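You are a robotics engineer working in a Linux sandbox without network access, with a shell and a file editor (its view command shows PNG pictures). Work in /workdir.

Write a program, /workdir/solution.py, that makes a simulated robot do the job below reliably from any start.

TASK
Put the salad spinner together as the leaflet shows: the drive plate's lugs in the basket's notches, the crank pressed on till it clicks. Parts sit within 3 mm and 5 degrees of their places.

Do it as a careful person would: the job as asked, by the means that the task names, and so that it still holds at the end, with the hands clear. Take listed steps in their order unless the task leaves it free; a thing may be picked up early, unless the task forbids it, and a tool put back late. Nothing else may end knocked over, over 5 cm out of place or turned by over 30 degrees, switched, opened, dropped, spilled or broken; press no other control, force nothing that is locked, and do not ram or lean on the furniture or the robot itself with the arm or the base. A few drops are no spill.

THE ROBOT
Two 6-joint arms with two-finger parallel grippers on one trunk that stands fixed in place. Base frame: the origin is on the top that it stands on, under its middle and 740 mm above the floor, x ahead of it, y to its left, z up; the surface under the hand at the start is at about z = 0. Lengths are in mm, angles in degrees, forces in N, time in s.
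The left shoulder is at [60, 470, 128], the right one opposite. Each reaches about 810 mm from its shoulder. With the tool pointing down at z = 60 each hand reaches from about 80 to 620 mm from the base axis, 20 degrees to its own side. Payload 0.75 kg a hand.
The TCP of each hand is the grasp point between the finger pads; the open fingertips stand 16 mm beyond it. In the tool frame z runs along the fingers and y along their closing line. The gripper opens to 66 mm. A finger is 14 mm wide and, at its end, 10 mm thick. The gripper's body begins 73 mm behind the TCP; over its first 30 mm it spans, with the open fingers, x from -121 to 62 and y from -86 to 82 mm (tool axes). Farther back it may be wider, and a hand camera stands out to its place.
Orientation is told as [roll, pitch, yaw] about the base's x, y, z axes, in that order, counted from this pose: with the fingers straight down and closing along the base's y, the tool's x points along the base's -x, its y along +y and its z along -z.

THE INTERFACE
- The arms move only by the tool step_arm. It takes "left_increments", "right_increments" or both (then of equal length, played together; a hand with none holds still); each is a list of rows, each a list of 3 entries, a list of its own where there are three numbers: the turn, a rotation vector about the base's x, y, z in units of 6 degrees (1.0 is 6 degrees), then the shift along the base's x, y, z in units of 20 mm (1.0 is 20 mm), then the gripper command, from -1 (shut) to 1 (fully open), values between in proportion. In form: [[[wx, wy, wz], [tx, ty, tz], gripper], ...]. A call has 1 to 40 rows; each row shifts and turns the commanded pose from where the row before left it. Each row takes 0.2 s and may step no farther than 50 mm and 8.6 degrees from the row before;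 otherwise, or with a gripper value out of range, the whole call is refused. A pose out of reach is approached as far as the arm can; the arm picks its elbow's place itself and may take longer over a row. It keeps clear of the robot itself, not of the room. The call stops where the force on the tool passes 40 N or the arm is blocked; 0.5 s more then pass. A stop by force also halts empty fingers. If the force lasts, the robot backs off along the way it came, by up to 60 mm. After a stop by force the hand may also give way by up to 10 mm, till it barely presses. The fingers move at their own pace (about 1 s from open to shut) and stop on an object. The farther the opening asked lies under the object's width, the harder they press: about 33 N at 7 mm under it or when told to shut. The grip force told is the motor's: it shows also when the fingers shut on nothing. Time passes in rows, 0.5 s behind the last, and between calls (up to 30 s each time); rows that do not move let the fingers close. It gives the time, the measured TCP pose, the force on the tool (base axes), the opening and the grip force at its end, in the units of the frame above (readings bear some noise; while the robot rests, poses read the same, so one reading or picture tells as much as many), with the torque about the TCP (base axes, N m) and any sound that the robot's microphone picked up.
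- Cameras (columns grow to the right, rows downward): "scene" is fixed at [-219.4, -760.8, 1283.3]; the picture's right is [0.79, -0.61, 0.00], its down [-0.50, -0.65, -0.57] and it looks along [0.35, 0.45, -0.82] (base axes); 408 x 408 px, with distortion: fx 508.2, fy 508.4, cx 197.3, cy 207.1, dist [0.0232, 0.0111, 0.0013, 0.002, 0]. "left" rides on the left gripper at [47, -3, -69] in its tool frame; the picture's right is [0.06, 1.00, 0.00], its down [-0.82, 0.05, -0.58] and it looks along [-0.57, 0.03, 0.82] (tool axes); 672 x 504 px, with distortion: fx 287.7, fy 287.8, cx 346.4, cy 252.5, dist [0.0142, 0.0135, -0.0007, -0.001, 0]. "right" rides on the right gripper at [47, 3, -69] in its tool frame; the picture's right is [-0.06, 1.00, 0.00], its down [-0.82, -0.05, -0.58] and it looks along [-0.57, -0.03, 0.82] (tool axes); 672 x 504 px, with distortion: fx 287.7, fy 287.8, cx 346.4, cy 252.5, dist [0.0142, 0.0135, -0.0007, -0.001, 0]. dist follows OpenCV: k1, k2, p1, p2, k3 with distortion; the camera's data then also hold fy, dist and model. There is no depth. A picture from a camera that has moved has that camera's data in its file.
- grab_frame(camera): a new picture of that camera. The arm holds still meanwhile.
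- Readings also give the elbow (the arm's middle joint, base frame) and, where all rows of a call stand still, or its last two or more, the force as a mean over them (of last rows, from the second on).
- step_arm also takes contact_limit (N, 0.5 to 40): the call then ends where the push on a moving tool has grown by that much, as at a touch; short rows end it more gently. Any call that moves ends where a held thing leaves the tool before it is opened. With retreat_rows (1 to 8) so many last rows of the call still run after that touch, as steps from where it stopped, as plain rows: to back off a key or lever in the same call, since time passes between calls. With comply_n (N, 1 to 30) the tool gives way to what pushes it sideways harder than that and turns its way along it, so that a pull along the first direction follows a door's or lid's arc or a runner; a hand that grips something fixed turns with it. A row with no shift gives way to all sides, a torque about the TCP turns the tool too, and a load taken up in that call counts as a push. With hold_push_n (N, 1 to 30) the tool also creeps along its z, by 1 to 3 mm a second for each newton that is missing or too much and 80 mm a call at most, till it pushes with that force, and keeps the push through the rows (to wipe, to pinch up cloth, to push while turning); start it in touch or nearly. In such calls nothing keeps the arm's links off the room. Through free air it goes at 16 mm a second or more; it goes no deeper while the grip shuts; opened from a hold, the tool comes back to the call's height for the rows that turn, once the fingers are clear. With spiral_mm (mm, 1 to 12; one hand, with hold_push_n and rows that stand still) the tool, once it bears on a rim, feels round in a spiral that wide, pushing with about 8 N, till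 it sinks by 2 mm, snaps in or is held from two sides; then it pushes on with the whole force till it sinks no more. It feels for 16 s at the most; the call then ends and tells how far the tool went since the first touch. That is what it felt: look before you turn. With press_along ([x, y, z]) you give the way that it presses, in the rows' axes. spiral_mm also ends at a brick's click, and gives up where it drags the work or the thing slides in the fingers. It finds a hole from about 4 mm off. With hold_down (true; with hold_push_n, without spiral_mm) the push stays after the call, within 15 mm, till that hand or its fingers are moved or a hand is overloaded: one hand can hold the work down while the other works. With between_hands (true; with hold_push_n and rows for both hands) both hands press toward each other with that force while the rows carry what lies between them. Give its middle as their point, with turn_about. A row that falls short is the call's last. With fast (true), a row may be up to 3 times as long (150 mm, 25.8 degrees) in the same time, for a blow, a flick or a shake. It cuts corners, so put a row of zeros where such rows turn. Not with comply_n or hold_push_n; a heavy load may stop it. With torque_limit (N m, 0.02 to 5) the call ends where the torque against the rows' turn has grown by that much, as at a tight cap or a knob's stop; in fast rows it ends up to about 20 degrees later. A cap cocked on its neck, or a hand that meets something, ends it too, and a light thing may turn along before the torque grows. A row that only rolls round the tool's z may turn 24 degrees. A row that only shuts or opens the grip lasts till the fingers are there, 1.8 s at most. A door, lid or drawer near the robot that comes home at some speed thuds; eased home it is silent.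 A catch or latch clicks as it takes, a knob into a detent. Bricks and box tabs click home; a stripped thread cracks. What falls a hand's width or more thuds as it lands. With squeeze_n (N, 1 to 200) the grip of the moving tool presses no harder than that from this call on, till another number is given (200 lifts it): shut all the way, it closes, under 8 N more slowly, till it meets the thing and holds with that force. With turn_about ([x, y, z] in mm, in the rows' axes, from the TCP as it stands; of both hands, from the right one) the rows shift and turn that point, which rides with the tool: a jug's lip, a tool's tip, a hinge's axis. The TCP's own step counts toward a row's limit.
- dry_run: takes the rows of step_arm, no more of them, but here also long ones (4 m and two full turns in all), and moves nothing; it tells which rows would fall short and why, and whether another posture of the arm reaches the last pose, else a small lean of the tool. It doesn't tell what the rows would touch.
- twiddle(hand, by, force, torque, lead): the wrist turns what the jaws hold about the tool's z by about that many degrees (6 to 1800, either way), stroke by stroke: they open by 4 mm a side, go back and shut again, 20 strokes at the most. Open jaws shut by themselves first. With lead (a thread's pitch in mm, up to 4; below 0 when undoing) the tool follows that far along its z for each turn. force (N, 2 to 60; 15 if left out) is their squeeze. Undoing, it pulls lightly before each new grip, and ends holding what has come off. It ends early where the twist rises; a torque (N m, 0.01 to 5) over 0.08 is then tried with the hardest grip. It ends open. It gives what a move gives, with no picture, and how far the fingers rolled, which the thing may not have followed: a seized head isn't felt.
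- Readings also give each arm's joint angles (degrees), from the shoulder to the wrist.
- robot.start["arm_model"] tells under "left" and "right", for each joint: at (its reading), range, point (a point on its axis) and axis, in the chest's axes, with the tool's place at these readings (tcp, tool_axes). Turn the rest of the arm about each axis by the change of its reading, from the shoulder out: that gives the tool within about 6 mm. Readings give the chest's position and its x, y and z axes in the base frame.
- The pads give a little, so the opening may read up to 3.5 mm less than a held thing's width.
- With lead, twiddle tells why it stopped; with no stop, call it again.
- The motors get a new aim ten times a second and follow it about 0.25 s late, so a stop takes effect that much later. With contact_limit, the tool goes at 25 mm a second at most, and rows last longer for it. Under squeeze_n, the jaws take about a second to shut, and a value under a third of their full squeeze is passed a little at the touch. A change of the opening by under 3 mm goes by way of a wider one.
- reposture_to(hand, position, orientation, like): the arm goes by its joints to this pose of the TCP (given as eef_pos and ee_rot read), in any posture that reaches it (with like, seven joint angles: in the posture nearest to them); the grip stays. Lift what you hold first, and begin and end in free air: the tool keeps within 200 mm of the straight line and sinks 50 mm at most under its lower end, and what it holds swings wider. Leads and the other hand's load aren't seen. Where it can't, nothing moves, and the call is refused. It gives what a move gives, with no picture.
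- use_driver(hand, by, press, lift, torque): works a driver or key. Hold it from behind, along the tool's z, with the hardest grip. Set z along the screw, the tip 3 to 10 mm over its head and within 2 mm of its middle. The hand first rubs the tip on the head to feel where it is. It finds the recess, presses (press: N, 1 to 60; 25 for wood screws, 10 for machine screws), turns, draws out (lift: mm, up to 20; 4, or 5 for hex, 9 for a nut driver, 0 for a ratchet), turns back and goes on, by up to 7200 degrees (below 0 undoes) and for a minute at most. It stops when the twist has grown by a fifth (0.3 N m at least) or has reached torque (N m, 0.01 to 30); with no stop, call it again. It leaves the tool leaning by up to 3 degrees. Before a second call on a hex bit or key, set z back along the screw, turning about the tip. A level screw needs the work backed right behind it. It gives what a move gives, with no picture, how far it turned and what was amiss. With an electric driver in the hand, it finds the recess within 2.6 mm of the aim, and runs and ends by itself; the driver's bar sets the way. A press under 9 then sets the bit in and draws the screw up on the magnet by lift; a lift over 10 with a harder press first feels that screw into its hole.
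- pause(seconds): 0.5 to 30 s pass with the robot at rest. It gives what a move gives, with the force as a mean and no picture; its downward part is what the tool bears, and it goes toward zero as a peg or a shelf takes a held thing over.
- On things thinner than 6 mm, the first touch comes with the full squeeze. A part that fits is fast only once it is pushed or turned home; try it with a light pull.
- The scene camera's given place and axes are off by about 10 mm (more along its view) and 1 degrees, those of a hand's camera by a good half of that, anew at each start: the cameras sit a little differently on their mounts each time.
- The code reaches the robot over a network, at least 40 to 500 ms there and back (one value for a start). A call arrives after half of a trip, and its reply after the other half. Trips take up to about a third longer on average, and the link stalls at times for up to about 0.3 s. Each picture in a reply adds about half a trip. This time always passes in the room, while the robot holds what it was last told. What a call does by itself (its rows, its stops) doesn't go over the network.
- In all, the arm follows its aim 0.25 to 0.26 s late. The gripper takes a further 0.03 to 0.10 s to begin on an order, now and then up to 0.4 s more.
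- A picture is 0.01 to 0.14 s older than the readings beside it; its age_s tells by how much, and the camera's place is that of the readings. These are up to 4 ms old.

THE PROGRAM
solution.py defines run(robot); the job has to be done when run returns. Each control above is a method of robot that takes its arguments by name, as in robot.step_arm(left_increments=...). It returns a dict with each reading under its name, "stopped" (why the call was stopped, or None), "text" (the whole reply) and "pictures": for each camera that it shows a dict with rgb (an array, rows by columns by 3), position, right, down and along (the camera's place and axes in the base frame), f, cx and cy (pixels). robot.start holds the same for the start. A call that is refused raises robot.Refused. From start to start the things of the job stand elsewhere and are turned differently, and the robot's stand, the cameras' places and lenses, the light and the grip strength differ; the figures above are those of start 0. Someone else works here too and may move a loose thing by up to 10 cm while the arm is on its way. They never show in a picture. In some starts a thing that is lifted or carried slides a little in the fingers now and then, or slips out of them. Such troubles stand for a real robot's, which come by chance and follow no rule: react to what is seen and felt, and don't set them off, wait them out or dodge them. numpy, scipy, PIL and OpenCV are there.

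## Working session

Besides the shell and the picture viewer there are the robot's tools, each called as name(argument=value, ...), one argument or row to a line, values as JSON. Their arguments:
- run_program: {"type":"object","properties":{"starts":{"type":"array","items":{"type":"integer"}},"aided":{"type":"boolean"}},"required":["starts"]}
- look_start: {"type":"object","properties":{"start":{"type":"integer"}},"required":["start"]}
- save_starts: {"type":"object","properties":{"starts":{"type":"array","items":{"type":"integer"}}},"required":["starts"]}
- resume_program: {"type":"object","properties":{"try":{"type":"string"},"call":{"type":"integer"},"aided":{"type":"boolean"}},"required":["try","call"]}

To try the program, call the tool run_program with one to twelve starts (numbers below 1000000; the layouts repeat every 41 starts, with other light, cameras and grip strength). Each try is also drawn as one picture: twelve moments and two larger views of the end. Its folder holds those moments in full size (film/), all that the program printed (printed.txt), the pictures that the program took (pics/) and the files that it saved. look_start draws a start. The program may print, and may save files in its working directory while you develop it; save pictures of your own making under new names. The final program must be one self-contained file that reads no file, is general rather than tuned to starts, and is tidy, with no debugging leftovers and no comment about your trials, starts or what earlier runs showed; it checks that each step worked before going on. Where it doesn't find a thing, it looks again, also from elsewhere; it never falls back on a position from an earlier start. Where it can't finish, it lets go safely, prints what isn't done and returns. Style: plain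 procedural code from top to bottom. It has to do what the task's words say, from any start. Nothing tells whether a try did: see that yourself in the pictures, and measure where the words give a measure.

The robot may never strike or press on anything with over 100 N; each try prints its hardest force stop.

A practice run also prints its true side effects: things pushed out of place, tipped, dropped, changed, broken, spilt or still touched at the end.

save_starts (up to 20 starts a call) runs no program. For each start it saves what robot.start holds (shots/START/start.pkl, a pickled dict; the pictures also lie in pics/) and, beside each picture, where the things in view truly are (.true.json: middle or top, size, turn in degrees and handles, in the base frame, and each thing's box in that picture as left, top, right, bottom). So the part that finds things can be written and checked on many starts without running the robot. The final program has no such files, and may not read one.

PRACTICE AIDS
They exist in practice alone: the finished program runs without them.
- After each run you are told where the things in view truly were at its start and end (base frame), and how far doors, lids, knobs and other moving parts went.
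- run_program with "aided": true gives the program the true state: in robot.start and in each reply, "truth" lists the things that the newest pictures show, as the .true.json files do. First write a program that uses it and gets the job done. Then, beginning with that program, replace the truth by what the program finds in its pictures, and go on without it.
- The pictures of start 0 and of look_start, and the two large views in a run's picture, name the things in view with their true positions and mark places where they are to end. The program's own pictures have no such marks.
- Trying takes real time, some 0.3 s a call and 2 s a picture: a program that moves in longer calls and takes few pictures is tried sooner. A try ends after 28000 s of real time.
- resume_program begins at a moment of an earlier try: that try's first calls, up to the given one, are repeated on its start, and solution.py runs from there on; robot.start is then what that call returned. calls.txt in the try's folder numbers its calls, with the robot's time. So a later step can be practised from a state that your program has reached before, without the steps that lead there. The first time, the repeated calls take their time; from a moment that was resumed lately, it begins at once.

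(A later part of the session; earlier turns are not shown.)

View /workdir/pics/a.png

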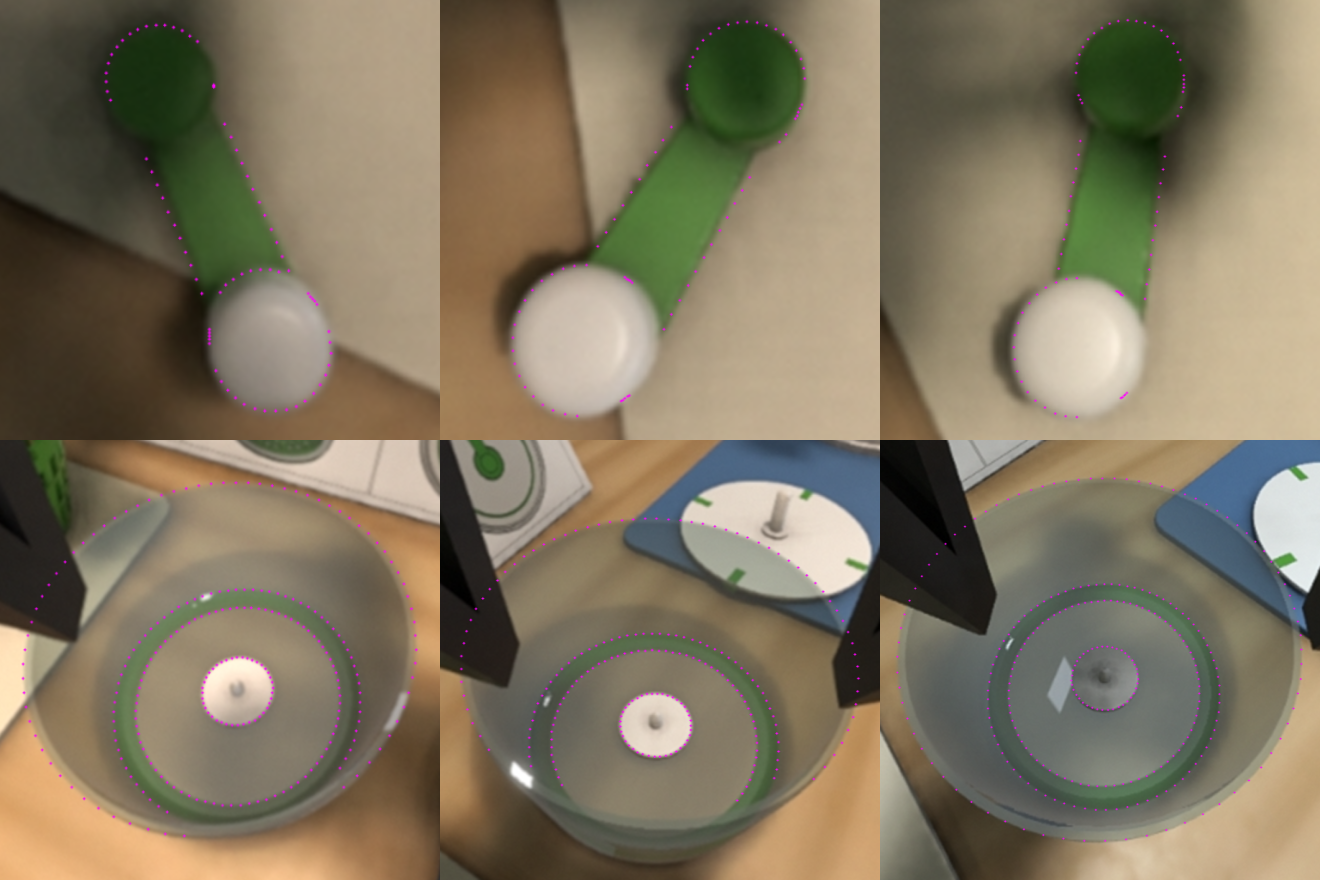

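```bash
cd /workdir; ls; ls dev; ls runs; wc -l dev/*.py; cat solution.py | head -80
```

```text
dev
pics
runs
shots
solution.py
start0
base0.py
crop.py
fing.pkl
fing.py
fr1.py
fr2.py
kerr.py
kin.py
m1.py
mont.py
o_basket.pkl
o_bowl.pkl
o_crank.pkl
o_lid.pkl
o_plate.pkl
t.py
v0.py
v1.py
002_start1
004_start0
005_start0
005_start3
007_start12
007_start2
007_start3
007_start5
008_start3
009_start2
009_start3
   20 dev/base0.py
   14 dev/crop.py
   60 dev/fing.py
   18 dev/fr1.py
   26 dev/fr2.py
   32 dev/kerr.py
   25 dev/kin.py
   63 dev/m1.py
   15 dev/mont.py
   11 dev/t.py
   37 dev/v0.py
  185 dev/v1.py
  506 total
import numpy as np, pickle, cv2
from scipy.spatial.transform import Rotation as Rot
DOWN=np.diag([-1.,1,-1])
SHOULDER={'left':np.array([60.,470,128]),'right':np.array([60.,-470,128])}
UPPER,BEND,FORE,HAND=np.hypot(300,59.5),np.arctan2(59.5,300),300.,199.7
PLAY=np.radians([0.17,0.75,0.4,0.13,0.25,0.15])
st={'lag':{h:np.zeros(6) for h in SHOULDER},'grip':{h:1. for h in SHOULDER},'log':[]}
def rz(a): c,s=np.cos(a),np.sin(a); return np.array([[c,-s,0],[s,c,0],[0,0,1]])
def ry(a): c,s=np.cos(a),np.sin(a); return np.array([[c,0,s],[0,1,0],[-s,0,c]])
def rvec(R): return Rot.from_matrix(R).as_rotvec()
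def rmat(v): return Rot.from_rotvec(v).as_matrix()
def aim(head,tilt): return rz(np.radians(head))@ry(-np.radians(tilt))@DOWN
def fk(h,q):
    A=rz(q[0]); F=A@ry(q[1]+q[2]); R=F@rz(q[3])@ry(q[4])@rz(q[5])
    return SHOULDER[h]+UPPER*(A@ry(q[1]+BEND))[:,2]+FORE*F[:,2]+HAND*R[:,2],R
def ik(h,p,R):
    w=p-HAND*R[:,2]-SHOULDER[h]
    e=np.arccos(np.clip((w@w-UPPER**2-FORE**2)/(2*UPPER*FORE),-1,1))
    a=np.arctan2(w[1],w[0]); b=np.arctan2(np.hypot(w[0],w[1]),w[2])-np.arctan2(FORE*np.sin(e),UPPER+FORE*np.cos(e))-BEND
    M=(rz(a)@ry(b+e+BEND)).T@R
    return np.array([a,b,e+BEND,np.arctan2(M[1,2],M[0,2]),np.arccos(np.clip(M[2,2],-1,1)),np.arctan2(M[2,1],-M[2,0])])
def pose(h):
    r=st['r']; return np.array(r[h+'_eef_pos']),Rot.from_euler('xyz',r[h+'_ee_rot'],degrees=True).as_matrix()@DOWN
def move(robot,h,p,R,speed=30,contact=False,**kw):
    p0,R0=pose(h); q0=ik(h,p0,R0); p=np.array(p,float); w=rvec(R@R0.T)
    n=int(max(1,np.ceil(np.linalg.norm(p-p0)/speed),np.ceil(np.degrees(np.linalg.norm(w))/6.5)))
    lag=st['lag'][h].copy(); c=fk(h,q0+lag); rows=[]; q=q0; way=np.zeros(6)
    for k in range(1,n+1):
        qk=ik(h,p0+(p-p0)*k/n,rmat(w*k/n)@R0)
        moving=np.abs(qk-q)>np.radians(0.06)
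        way=np.where(moving,np.sign(qk-q),way); q=np.where(moving,qk,q)
        lag=np.where(moving,way*PLAY,lag)
        ck=fk(h,q+lag)
        rows.append([list(np.degrees(rvec(ck[1]@c[1].T))/6),list((ck[0]-c[0])/20),st['grip'][h]]); c=ck
    r=st['r']=robot.step_arm(**{h+'_increments':rows},**kw)
    q1=ik(h,*pose(h)); 
    st['log'].append(dict(h=h,q0=q0,lag0=st['lag'][h],qt=ik(h,p,R),qc=q+lag,q1=q1,n=n,way=way,err=pose(h)[0]-p))
    l=q+lag-q1
    if r['stopped']: print('STOP',r['stopped']); l=np.zeros(6)
    elif not contact: l=np.where((way*(q1-q0)>np.radians(0.15)),way*PLAY,np.clip(l,-PLAY,PLAY))
    st['lag'][h]=l
    return r
def settle(robot,h,p,R,tol=0.7,speed=30,tries=5):
    es=[]
    for i in range(tries):
        move(robot,h,p,R,speed)
        p1,R1=pose(h); e=np.linalg.norm(p1-p); es.append(round(e,1))
        if e<tol and np.degrees(np.linalg.norm(rvec(R@R1.T)))<0.5: break
    return es
def grip(robot,h,gap,**kw):
    st['grip'][h]=float(np.clip(gap/33-1,-1,1))
    r=st['r']=robot.step_arm(**{h+'_increments':[[[0,0,0],[0,0,0],st['grip'][h]]]},**kw)
    return r
def strip(r): return {k:v for k,v in r.items() if k not in('pictures','text')}
shots=[]
def snap(robot,h,tag):
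    r=robot.grab_frame(camera=h); pic=r['pictures'][h]
    shots.append(dict(h=h,tag=tag,pic=pic,r=strip(st['r']),truth=r.get('truth')))
    return pic
def azim(h,p): d=p-SHOULDER[h]; return np.degrees(np.arctan2(d[1],d[0]))
def ok(h,p,R):
    q=np.degrees(ik(h,p,R))
    return 35<q[2]<150 and q[1]>(-14 if h=='left' else -30) and abs(q[3])<80 and 20<q[4]<120 and abs(q[5])<160
def run(robot):
    st['r']=robot.start
    move(robot,'right',np.array([250,-300,260]),aim(20,-20))
    move(robot,'left',np.array([270,250,260]),aim(-40,-15))
    for h in SHOULDER:
        for g in (66,48,30,12,0):
            grip(robot,h,g); st['r']=robot.pause(seconds=0.5); snap(robot,h,g)
    pickle.dump(dict(start=strip(robot.start),shots=shots),open('views.pkl','wb'))
```

```bash
cd /workdir; cat dev/m1.py; echo ------; cat dev/v0.py; echo ------; cat dev/v1.py
```

```text
import numpy as np, pickle, cv2
from scipy.spatial.transform import Rotation as Rot
DOWN=np.diag([-1.,1,-1])
SHOULDER={'left':np.array([60.,470,128]),'right':np.array([60.,-470,128])}
UPPER,BEND,FORE,HAND=np.hypot(300,59.5),np.arctan2(59.5,300),300.,199.7
PLAY=np.radians([0.17,0.75,0.4,0.13,0.25,0.15])
st={'lag':{h:np.zeros(6) for h in SHOULDER},'grip':{h:1. for h in SHOULDER},'log':[]}
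def rz(a): c,s=np.cos(a),np.sin(a); return np.array([[c,-s,0],[s,c,0],[0,0,1]])
def ry(a): c,s=np.cos(a),np.sin(a); return np.array([[c,0,s],[0,1,0],[-s,0,c]])
def rvec(R): return Rot.from_matrix(R).as_rotvec()
def rmat(v): return Rot.from_rotvec(v).as_matrix()
def aim(head,tilt): return rz(np.radians(head))@ry(-np.radians(tilt))@DOWN
def fk(h,q):
    A=rz(q[0]); F=A@ry(q[1]+q[2]); R=F@rz(q[3])@ry(q[4])@rz(q[5])
    return SHOULDER[h]+UPPER*(A@ry(q[1]+BEND))[:,2]+FORE*F[:,2]+HAND*R[:,2],R
def ik(h,p,R):
    w=p-HAND*R[:,2]-SHOULDER[h]
    e=np.arccos(np.clip((w@w-UPPER**2-FORE**2)/(2*UPPER*FORE),-1,1))
    a=np.arctan2(w[1],w[0]); b=np.arctan2(np.hypot(w[0],w[1]),w[2])-np.arctan2(FORE*np.sin(e),UPPER+FORE*np.cos(e))-BEND
    M=(rz(a)@ry(b+e+BEND)).T@R
    return np.array([a,b,e+BEND,np.arctan2(M[1,2],M[0,2]),np.arccos(np.clip(M[2,2],-1,1)),np.arctan2(M[2,1],-M[2,0])])
def pose(h):
    r=st['r']; return np.array(r[h+'_eef_pos']),Rot.from_euler('xyz',r[h+'_ee_rot'],degrees=True).as_matrix()@DOWN
def move(robot,h,p,R,speed=30,contact=False,**kw):
    p0,R0=pose(h); q0=ik(h,p0,R0); p=np.array(p,float); w=rvec(R@R0.T)
    n=int(max(1,np.ceil(np.linalg.norm(p-p0)/speed),np.ceil(np.degrees(np.linalg.norm(w))/6.5)))
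    lag=st['lag'][h].copy(); c=fk(h,q0+lag); rows=[]; q=q0; way=np.zeros(6)
    for k in range(1,n+1):
        qk=ik(h,p0+(p-p0)*k/n,rmat(w*k/n)@R0)
        moving=np.abs(qk-q)>np.radians(0.06)
        way=np.where(moving,np.sign(qk-q),way); q=np.where(moving,qk,q)
        lag=np.where(moving,way*PLAY,lag)
        ck=fk(h,q+lag)
        rows.append([list(np.degrees(rvec(ck[1]@c[1].T))/6),list((ck[0]-c[0])/20),st['grip'][h]]); c=ck
    r=st['r']=robot.step_arm(**{h+'_increments':rows},**kw)
    q1=ik(h,*pose(h)); 
    st['log'].append(dict(h=h,q0=q0,lag0=st['lag'][h],qt=ik(h,p,R),qc=q+lag,q1=q1,n=n,way=way,err=pose(h)[0]-p))
    l=q+lag-q1
    if r['stopped']: print('STOP',r['stopped']); l=np.zeros(6)
    elif not contact: l=np.where((way*(q1-q0)>np.radians(0.15)),way*PLAY,np.clip(l,-PLAY,PLAY))
    st['lag'][h]=l
    return r
def settle(robot,h,p,R,tol=0.7,speed=30,tries=5):
    es=[]
    for i in range(tries):
        move(robot,h,p,R,speed)
        p1,R1=pose(h); e=np.linalg.norm(p1-p); es.append(round(e,1))
        if e<tol and np.degrees(np.linalg.norm(rvec(R@R1.T)))<0.5: break
    return es
def grip(robot,h,gap,**kw):
    st['grip'][h]=float(np.clip(gap/33-1,-1,1))
    r=st['r']=robot.step_arm(**{h+'_increments':[[[0,0,0],[0,0,0],st['grip'][h]]]},**kw)
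    return r
def strip(r): return {k:v for k,v in r.items() if k not in('pictures','text')}
shots=[]
def snap(robot,h,tag):
    r=robot.grab_frame(camera=h); pic=r['pictures'][h]
    shots.append(dict(h=h,tag=tag,pic=pic,r=strip(st['r']),truth=r.get('truth')))
    return pic
def azim(h,p): d=p-SHOULDER[h]; return np.degrees(np.arctan2(d[1],d[0]))
def ok(h,p,R):
    q=np.degrees(ik(h,p,R))
    return 35<q[2]<150 and q[1]>(-14 if h=='left' else -30) and abs(q[3])<80 and 20<q[4]<120 and abs(q[5])<160
------
import sys; sys.path.insert(0,'/workdir/dev')
from m1 import *
from scipy.ndimage import map_coordinates
from scipy.optimize import least_squares
np.set_printoptions(precision=2,suppress=True,linewidth=190)
def load(runs):
    out=[]
    for r in runs:
        D=pickle.load(open(f'/workdir/runs/{r}/views.pkl','rb'))
        for s in D['shots']: s['run']=r; out.append(s)
    return out
def camof(pic): return np.array(pic['position']),Rot.from_matrix(np.array([pic['right'],pic['down'],pic['along']]).T).as_matrix()
def proj(pic,X):
    x,y=X[...,0]/X[...,2],X[...,1]/X[...,2]; k1,k2,p1,p2,k3=pic['dist']; r2=x*x+y*y; g=1+r2*(k1+r2*(k2+r2*k3))
    return np.stack([pic['f']*(x*g+2*p1*x*y+p2*(r2+2*x*x))+pic['cx'],pic['fy']*(y*g+p1*(r2+2*y*y)+2*p2*x*y)+pic['cy']],-1)
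def rect(pic,T,z,half=100,res=0.4):
    g=np.arange(-half,half,res); X,Y=np.meshgrid(g,g)
    P=np.stack([-Y,-X,np.full_like(X,z)],-1)@T[1].T+T[0]
    uv=proj(pic,P).astype(np.float32)
    return cv2.remap(pic['rgb'],uv[...,0],uv[...,1],cv2.INTER_CUBIC)
def true_pose(s,name):
    t=[t for t in s['truth'] if t['name'].endswith(name) and 'grater' not in t['name']]
    if not t: return None
    t=t[0]; return np.array([t['centre'][0],t['centre'][1],t['foot_top_z'][0]]),rz(np.radians(t['yaw']))
def incam(s,P):
    c,R=camof(s['pic']); return R.T@(P[0]-c),R.T@P[1]
def circ(r,z,n=90):
    a=np.arange(n)*2*np.pi/n; return np.stack([r*np.cos(a),r*np.sin(a),np.full(n,z)],1)
def draw(pic,T,circles,S=1):
    im=cv2.resize(pic['rgb'],None,fx=S,fy=S,interpolation=cv2.INTER_CUBIC)
    for r,z in circles:
        for u in proj(pic,circ(r,z,60)@T[1].T+T[0]): cv2.circle(im,tuple(np.int32(np.clip(np.round((u+.5)*S-.5),-9999,9999)).tolist()),1,(255,0,255),-1)
    return im[::-1,::-1]
def save(ims,cols,f='/workdir/pics/a.png'):
    h,w=ims[0].shape[:2]; ims=list(ims)+[np.zeros_like(ims[0])]*(-len(ims)%cols)
    cv2.imwrite(f,np.vstack([np.hstack(ims[i:i+cols]) for i in range(0,len(ims),cols)])[...,::-1])
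RUNS=['007_start2','007_start3','007_start5','007_start12']
------
from v0 import *
FINGER=np.array([[-25.85,6.77,-49.76],[-1.42,-0.04,17.13],[8.57,0.42,18.2],[16.49,19.09,-22.67]])
_,MX,NOM=pickle.load(open('/workdir/dev/fing.pkl','rb'))
def samp(L,uv):
    sh=uv.shape[:-1]; m=uv.reshape(sh[0],-1,2).astype(np.float32)
    return cv2.remap(L,m,None,cv2.INTER_LINEAR,borderMode=cv2.BORDER_REPLICATE).reshape(sh+L.shape[2:])
def prep(s,key=None):
    h=s['h']; st['r']=s['r']; x=MX[(key or s['run'].split('start')[1],h)]
    s['mount']=(NOM[h][0]+x[:3],NOM[h][1]@rmat(np.radians(x[3:]))); p,R=pose(h); s['tool']=(p,R)
    s['cam']=(p+R@s['mount'][0],R@s['mount'][1])
    f=cv2.GaussianBlur(s['pic']['rgb'].astype(np.float32),(0,0),0.6); s['f']=f
    s['ch']={'green':3*(f[...,1]-(f[...,0]+f[...,2])/2)/(f.sum(2)+30),'white':np.log(f.min(2)+20),'pale':3*(f[...,2]+10)/(f.sum(2)+30)}
    m=np.ones((504,672),np.uint8)
    for sg in (1,-1):
        P=(FINGER+[0,s['r'][h+'_finger_gap']/2,0])*[1,sg,1]; u=proj(s['pic'],(P-s['mount'][0])@s['mount'][1])
        cv2.fillPoly(m,[np.int32([u[0]+3*(u[0]-u[1]),u[1],u[2],u[3],u[3]+[sg*700,-60],[336+sg*1500,1500]])],0)
    m[[0,-1]]=0;m[:,[0,-1]]=0
    s['free']=cv2.distanceTransform(m,cv2.DIST_L2,3)
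def incam(s,P): c,R=s['cam']; return R.T@(P[0]-c),R.T@P[1]
def ring(r,z,sign,n=90,a=None):
    a=np.arange(n)*2*np.pi/n if a is None else a; e=np.stack([np.cos(a),np.sin(a),0*a],1)
    return e*r+[0,0,z],sign*np.cross([0,0,1],e)
def facing(P,eye,slope=0):
    e=P*[1,1,0]; e=e/np.linalg.norm(e,axis=1)[:,None]; v=eye-P; v/=np.linalg.norm(v,axis=1)[:,None]
    return ((e*np.cos(slope)+[0,0,np.sin(slope)])*v).sum(1)
def geom(s,T,P,Tn):
    uv=proj(s['pic'],P@T[1].T+T[0]); t=proj(s['pic'],(P+.1*Tn)@T[1].T+T[0])-uv; t/=np.linalg.norm(t,axis=1)[:,None]
    return uv,np.stack([-t[:,1],t[:,0]],1)
def find(s,uv,n,ch,reach,thr=0.03):
    o=np.arange(-reach-2,reach+2.1,.5); U=uv[:,None]+o[None,:,None]*n[:,None]
    d=-np.gradient(samp(s['ch'][ch],U),axis=1)*2*(samp(s['free'],U)>3)
    k=4+(d[:,4:-4]*(1-.3*(o[4:-4]/reach)**2)).argmax(1); i=np.arange(len(k)); good=d[i,k]>thr
    c=samp(s['f'],U); e=np.einsum('ijk,ik->ij',np.gradient(c,axis=1),c[i,k+3]-c[i,k-3])
    k=k-2+e[i[:,None],k[:,None]+np.arange(-2,3)].argmax(1)
    a,b,c=e[i,k-1],e[i,k],e[i,k+1]; off=o[k]+.5*np.clip(.5*(a-c)/np.minimum(a-2*b+c,-1e-6),-1,1)
    return uv+off[:,None]*n,good&(samp(s['free'],uv[:,None])[:,0]>3)
def moved(T,x): return T[0]+x[:3],T[1]@rmat(np.radians(x[3:]))
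def shift(s,T,model,G,R=40,blur=2.):
    eye=-T[1].T@T[0]; g=np.arange(-R,R+1,2.); Dl=np.stack(np.meshgrid(g,g),-1).reshape(-1,2); sc=0
    for P,Tn,ch,vis in model(G,eye):
        if vis.sum()==0: continue
        uv,n=geom(s,T,P[vis],Tn[vis]); L=cv2.GaussianBlur(s['ch'][ch],(0,0),blur); U=uv[None]+Dl[:,None]
        sc=sc+(np.clip(samp(L,U-blur*n)-samp(L,U+blur*n),-.2,.2)*(samp(s['free'],U)>5)).sum(1)
    d=Dl[np.argmax(sc)]; v=T[0]/T[0][2]; v2=v+[d[0]/288,d[1]/288,0]; v/=np.linalg.norm(v); v2/=np.linalg.norm(v2); Q=rmat(np.cross(v,v2))
    return Q@T[0],Q@T[1]
def match(s,model,G,reach):
    T=s['T']; eye=-T[1].T@T[0]; E=[]
    for P,Tn,ch,vis in model(G,eye):
        uv,n=geom(s,T,P,Tn); e,good=find(s,uv,n,ch,reach); E.append((e,n,good&vis,np.full(len(P),len(E))))
    s['e']=[np.concatenate(x) for x in zip(*E)]; s['eye']=eye
def resid(s,model,G,T):
    P=np.vstack([m[0] for m in model(G,s['eye'])]); e,n,g,_=s['e']
    return ((proj(s['pic'],P@T[1].T+T[0])-e)*n).sum(1)*g
def bundle(L,model,G,free,reaches,yaw=False,verbose=True):
    G=dict(G)
    for reach in reaches:
        for s in L: match(s,model,G,reach)
        for rep in range(3):
            nf=len(free); N=nf+6*len(L); H=np.zeros((N,N)); b=np.zeros(N)
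            for k,s in enumerate(L):
                r=resid(s,model,G,s['T']); w=1/(1+(r/(reach/5))**2)
                J=np.array([(resid(s,model,{**G,f:G[f]+1e-3},s['T'])-r)/1e-3 for f in free]+[(resid(s,model,G,moved(s['T'],1e-3*np.eye(6)[i]))-r)/1e-3 for i in range(6)]).T
                if not yaw: J[:,-1]=0
                ix=np.r_[0:nf,nf+6*k:nf+6*k+6]; H[np.ix_(ix,ix)]+=J.T@(J*w[:,None]); b[ix]+=J.T@(w*r); s['res']=r
            d=-np.linalg.solve(H+np.eye(N)*(.3 if reach>4 else .02),b)
            for i,f in enumerate(free): G[f]+=d[i]
            for k,s in enumerate(L): s['T']=moved(s['T'],d[nf+6*k:nf+6*k+6])
    if verbose:
        print({k:round(float(v),2) for k,v in G.items()})
        r=np.concatenate([s['res'] for s in L]); g=np.concatenate([s['e'][2] for s in L]); c=np.concatenate([s['e'][3] for s in L])
        print(' '.join('[%d n%d mad%.2f in%.2f]'%(j,(g&(c==j)).sum(),np.median(np.abs(r[g&(c==j)])),np.mean(np.abs(r[g&(c==j)])<1)) for j in np.unique(c) if (g&(c==j)).any()))
        print('inl',np.array([((np.abs(s['res'])<1)&s['e'][2]).sum() for s in L]))
    return G
def show(s,model,G,S=2,N=440):
    T=s['T']; im=cv2.resize(s['pic']['rgb'],None,fx=S,fy=S,interpolation=cv2.INTER_CUBIC); U=[]
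    for P,Tn,ch,vis in model(G,-T[1].T@T[0]):
        for u in proj(s['pic'],P[vis]@T[1].T+T[0]): U.append(u); cv2.circle(im,tuple(np.int32(np.clip(np.round((u+.5)*S-.5),-9999,9999)).tolist()),1,(255,0,255),-1)
    U=np.array(U)*S; c=(U.max(0)+U.min(0))/2; w=int((U.max(0)-U.min(0)).max()+50)
    return cv2.resize(cv2.getRectSubPix(im,(w,w),tuple(c.tolist())),(N,N),interpolation=cv2.INTER_AREA)[::-1,::-1]
ALL=lambda P:np.ones(len(P),bool)
def lid(G,eye):
    o=[]
    for r,z,sg,n in ((G['ro'],G['zr'],1,90),(G['ri'],G['zr'],-1,90)):
        P,T=ring(r,z,sg,n); o.append((P,T,'green',ALL(P)))
    P,T=ring(G['rh'],G['zh'],1,40); o.append((P,T,'green',facing(P,eye)<-.03))
    P,T=ring(G['rh2'],G['zb'],1,40); o.append((P,T,'green',facing(P,eye)>.03))
    P,T=ring(G['hole'],42,-1,20); o.append((P,T,'green',facing(P,eye)>-.03))
    P,T=ring(91,G['zs'],1,60); o.append((P,T,'white',facing(P,eye)>0))
    return o
def plate(G,eye):
    o=[]; a=np.radians(np.concatenate([np.linspace(8,82,20)+90*k for k in range(4)]))
    P,T=ring(76,G['zt'],1,a=a); o.append((P,T,'white',facing(P,eye)<-.03))
    P,T=ring(G['rb'],G['zb'],1,a=a); o.append((P,T,'white',facing(P,eye)>.03))
    P=[];T=[]
    for k in range(4):
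        Q=rz(k*np.pi/2)
        for r in np.linspace(G['rm']+2.5,73.5,6): P+=[Q@[r,G['w'],G['zt']],Q@[r,-G['w'],G['zt']]]; T+=[Q@[-1,0,0],Q@[1,0,0]]
        for y in (-1.5,0,1.5): P.append(Q@[G['rm'],y,G['zt']]); T.append(Q@[0,-1,0])
    o.append((np.array(P),np.array(T,float),'green',ALL(P)))
    return o
def init(S,nm,model,G,R=40):
    L=[s for s in S if s['tag']==nm and true_pose(s,nm) is not None]
    for s in L: prep(s); s['T']=shift(s,incam(s,true_pose(s,nm)),model,G,R)
    return L
def errs(L,nm):
    for s in L:
        P=true_pose(s,nm); c,R=s['cam']; W=R@s['T'][1]; print(s['run'][-3:],s['h'],'tilt',np.degrees(np.cross([0,0,1],W[:,2]))[:2],'pos',c+R@s['T'][0]-P[0])
def basket0(G,eye):
    o=[]; a=np.radians(np.concatenate([np.linspace(10,80,20)+90*k for k in range(4)]))
    P,T=ring(76,88,1,a=a); o.append((P,T,'green',facing(P,eye,-.2)<-.03))
    P,T=ring(G['hole'],G['zh'],-1,16); o.append((P,T,'green',facing(P,eye)>-.1))
    a=np.radians(np.arange(16)*22.5+G['ph'])
    P,T=ring(G['rd'],G['zd'],1,a=a); o.append((P,T,'green',facing(P,eye)<.1))
    return o
def bowl(G,eye):
    o=[]
    P,T=ring(G['rd'],G['zd'],1,40); o.append((P,T,'white',ALL(P)))
    P,T=ring(G['ro'],G['zr'],1,80); o.append((P,T,'green',ALL(P)))
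    P,T=ring(G['ri'],G['zr'],-1,80); o.append((P,T,'green',ALL(P)))
    return o
def through(P,eye,r=70,z=88):
    t=(z-P[:,2])/(eye[2]-P[:,2]); Q=P+(eye-P)*t[:,None]; return (np.hypot(Q[:,0],Q[:,1])<r)&(eye[2]>z)
def basket1(G,eye):
    o=[]; a=np.radians(np.concatenate([np.linspace(10,80,20)+90*k for k in range(4)]))
    P,T=ring(76,G['zt'],1,a=a); o.append((P,T,'green',facing(P,eye,0)<-.03))
    a=np.radians(np.arange(16)*22.5+11.25)
    for k,sg in (('r1',1),('r2',-1),('r3',1),('r4',-1)):
        P,T=ring(G[k],G['zf'],sg,a=a); P[:,2]*=sg*facing(P,eye)<0; o.append((P,T,'green',through(P,eye)))
    P=[];T=[];M=[]
    for k in range(16):
        Q=rz(k*np.pi/8)
        for r in (30,45):
            for sg in (1,-1): P.append(Q@[r,sg*G['w'],G['zf']]); T.append(Q@[-sg,0,0]); M.append(Q@[0,sg,0])
    P=np.array(P); P[:,2]*=((eye-P)*M).sum(1)<0; o.append((P,np.array(T),'green',through(P,eye)))
    return o
def basket(G,eye):
    o=[]; a=np.radians(np.concatenate([np.linspace(10,80,20)+90*k for k in range(4)]))
    P,T=ring(76,88,1,a=a); o.append((P,T,'green',facing(P,eye,0)<-.03))
    a=np.radians(np.arange(18)*20+G['ph'])
    for k,sg in (('r1',1),('r2',-1),('r3',1),('r4',-1)):
        P,T=ring(G[k],G['zf'],sg,a=a); P[:,2]*=sg*facing(P,eye)<0; o.append((P,T,'green',through(P,eye)))
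    a=np.radians(np.arange(36)*10+5)
    for k,sg in (('a',-1),('b',1),('c',-1),('d',1),('e',-1)):
        P,T=ring(G['r'+k],G['z'+k],sg,a=a); o.append((P,T,'green',through(P,eye,73)&(facing(P,eye,-.2)<-.15)))
    for r,z in ((G['rr'],68),(G['rs'],47)):
        P,T=ring(r,z,1,36); E=P*[1,1,0]/r; U=E*.2+[0,0,1]
        for sg in (1,-1):
            Q=P+sg*T*G['w']+E*(G['t']*(((eye-P)*T).sum(1)*sg>0))[:,None]; o.append((Q,-sg*U,'green',through(P,eye,73)&(facing(P,eye,-.2)<-.15)))
    return o
def gsc(s,T,model,G,blur=1.):
    eye=-T[1].T@T[0]; sc=0
    for P,Tn,ch,vis in model(G,eye):
        if vis.sum()==0: continue
        uv,n=geom(s,T,P[vis],Tn[vis]); L=s['ch'][ch]; U=uv[None]
        sc=sc+(np.clip(samp(L,U-1.5*n)-samp(L,U+1.5*n),-.3,.3)*(samp(s['free'],U)>5)).sum()
    return sc
def cyl(x,r,z0,z1,eye,n=36,bev=0):
    c=np.array([x,0,0]); e=eye-c
    P1,T1=ring(r-bev/2,z1-bev/2,1,n); P0,T0=ring(r,z0,1,n); b=np.arctan2(e[1],e[0]); d=np.arccos(min(1,r/np.hypot(e[0],e[1])))
    S=[[r*np.cos(b+sg*d),r*np.sin(b+sg*d),z] for sg in (1,-1) for z in np.linspace(z0+2,z1-3,5)]
    TS=[[0,0,sg] for sg in (1,-1) for z in range(5)]
    return np.vstack([P1,P0,S])+c,np.vstack([T1,T0,TS]),np.r_[facing(P1,e)<-.05,facing(P0,e)>.05,[d>.5]*10]
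def crank(G,eye):
    def hits(P,which):
        v=P-eye; v/=np.linalg.norm(v,axis=1)[:,None]; Q=P[:,None]+v[:,None]*np.arange(-50,50,1.)[None,:,None]; x,y,z=np.moveaxis(Q,-1,0); m=1.
        I={'h':(np.hypot(x,y)<G['rh']+m)&(z>-m)&(z<G['zh']+m),'a':(x>0)&(x<G['L']+8)&(np.abs(y)<G['w']+m)&(z>-m)&(z<G['za']+m),'k':(np.hypot(x-G['L'],y)<G['rk']+m)&(z>G['zk'])&(z<38+m)}
        return np.any([I[k].any(1) for k in which],0)
    o=[]
    P,T,v=cyl(0,G['rh'],0,G['zh'],eye,bev=1); o.append((P,T,'green',v&~hits(P,'ak')))
    P,T,v=cyl(G['L'],G['rk'],G['zk'],38,eye,bev=G['bk']); o.append((P,T,'pale',v&~hits(P,'h')))
    P=np.array([[x,sg*G['w'],G['za'] if sg*eye[1]<G['w'] else G['z0']] for sg in (1,-1) for x in np.linspace(14,54,14)]); T=np.array([[-sg,0,0] for sg in (1,-1) for x in range(14)],float)
    o.append((P,T,'green',~hits(P,'hk')))
    return o
_tp=true_pose
def true_pose(s,name):
    P=_tp(s,name)
    if name=='crank' and P is not None: R=P[1]@rz(np.pi/2); return P[0]-R[:,0]*27.5,R
    return P
def bowl(G,eye):
    o=[]
    P,T=ring(G['rd'],G['zd'],1,40); o.append((P,T,'white',ALL(P)))
    P,T=ring(G['ro'],G['zr'],1,80); o.append((P,T,'green',through(P,eye,80,85)))
    P,T=ring(G['ri'],G['zi'],-1,80); o.append((P,T,'green',through(P,eye,80,85)))
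    P,T=ring(86,G['zt'],1,80); o.append((P,T,'pale',facing(P,eye,-.15)<0))
    return o
```

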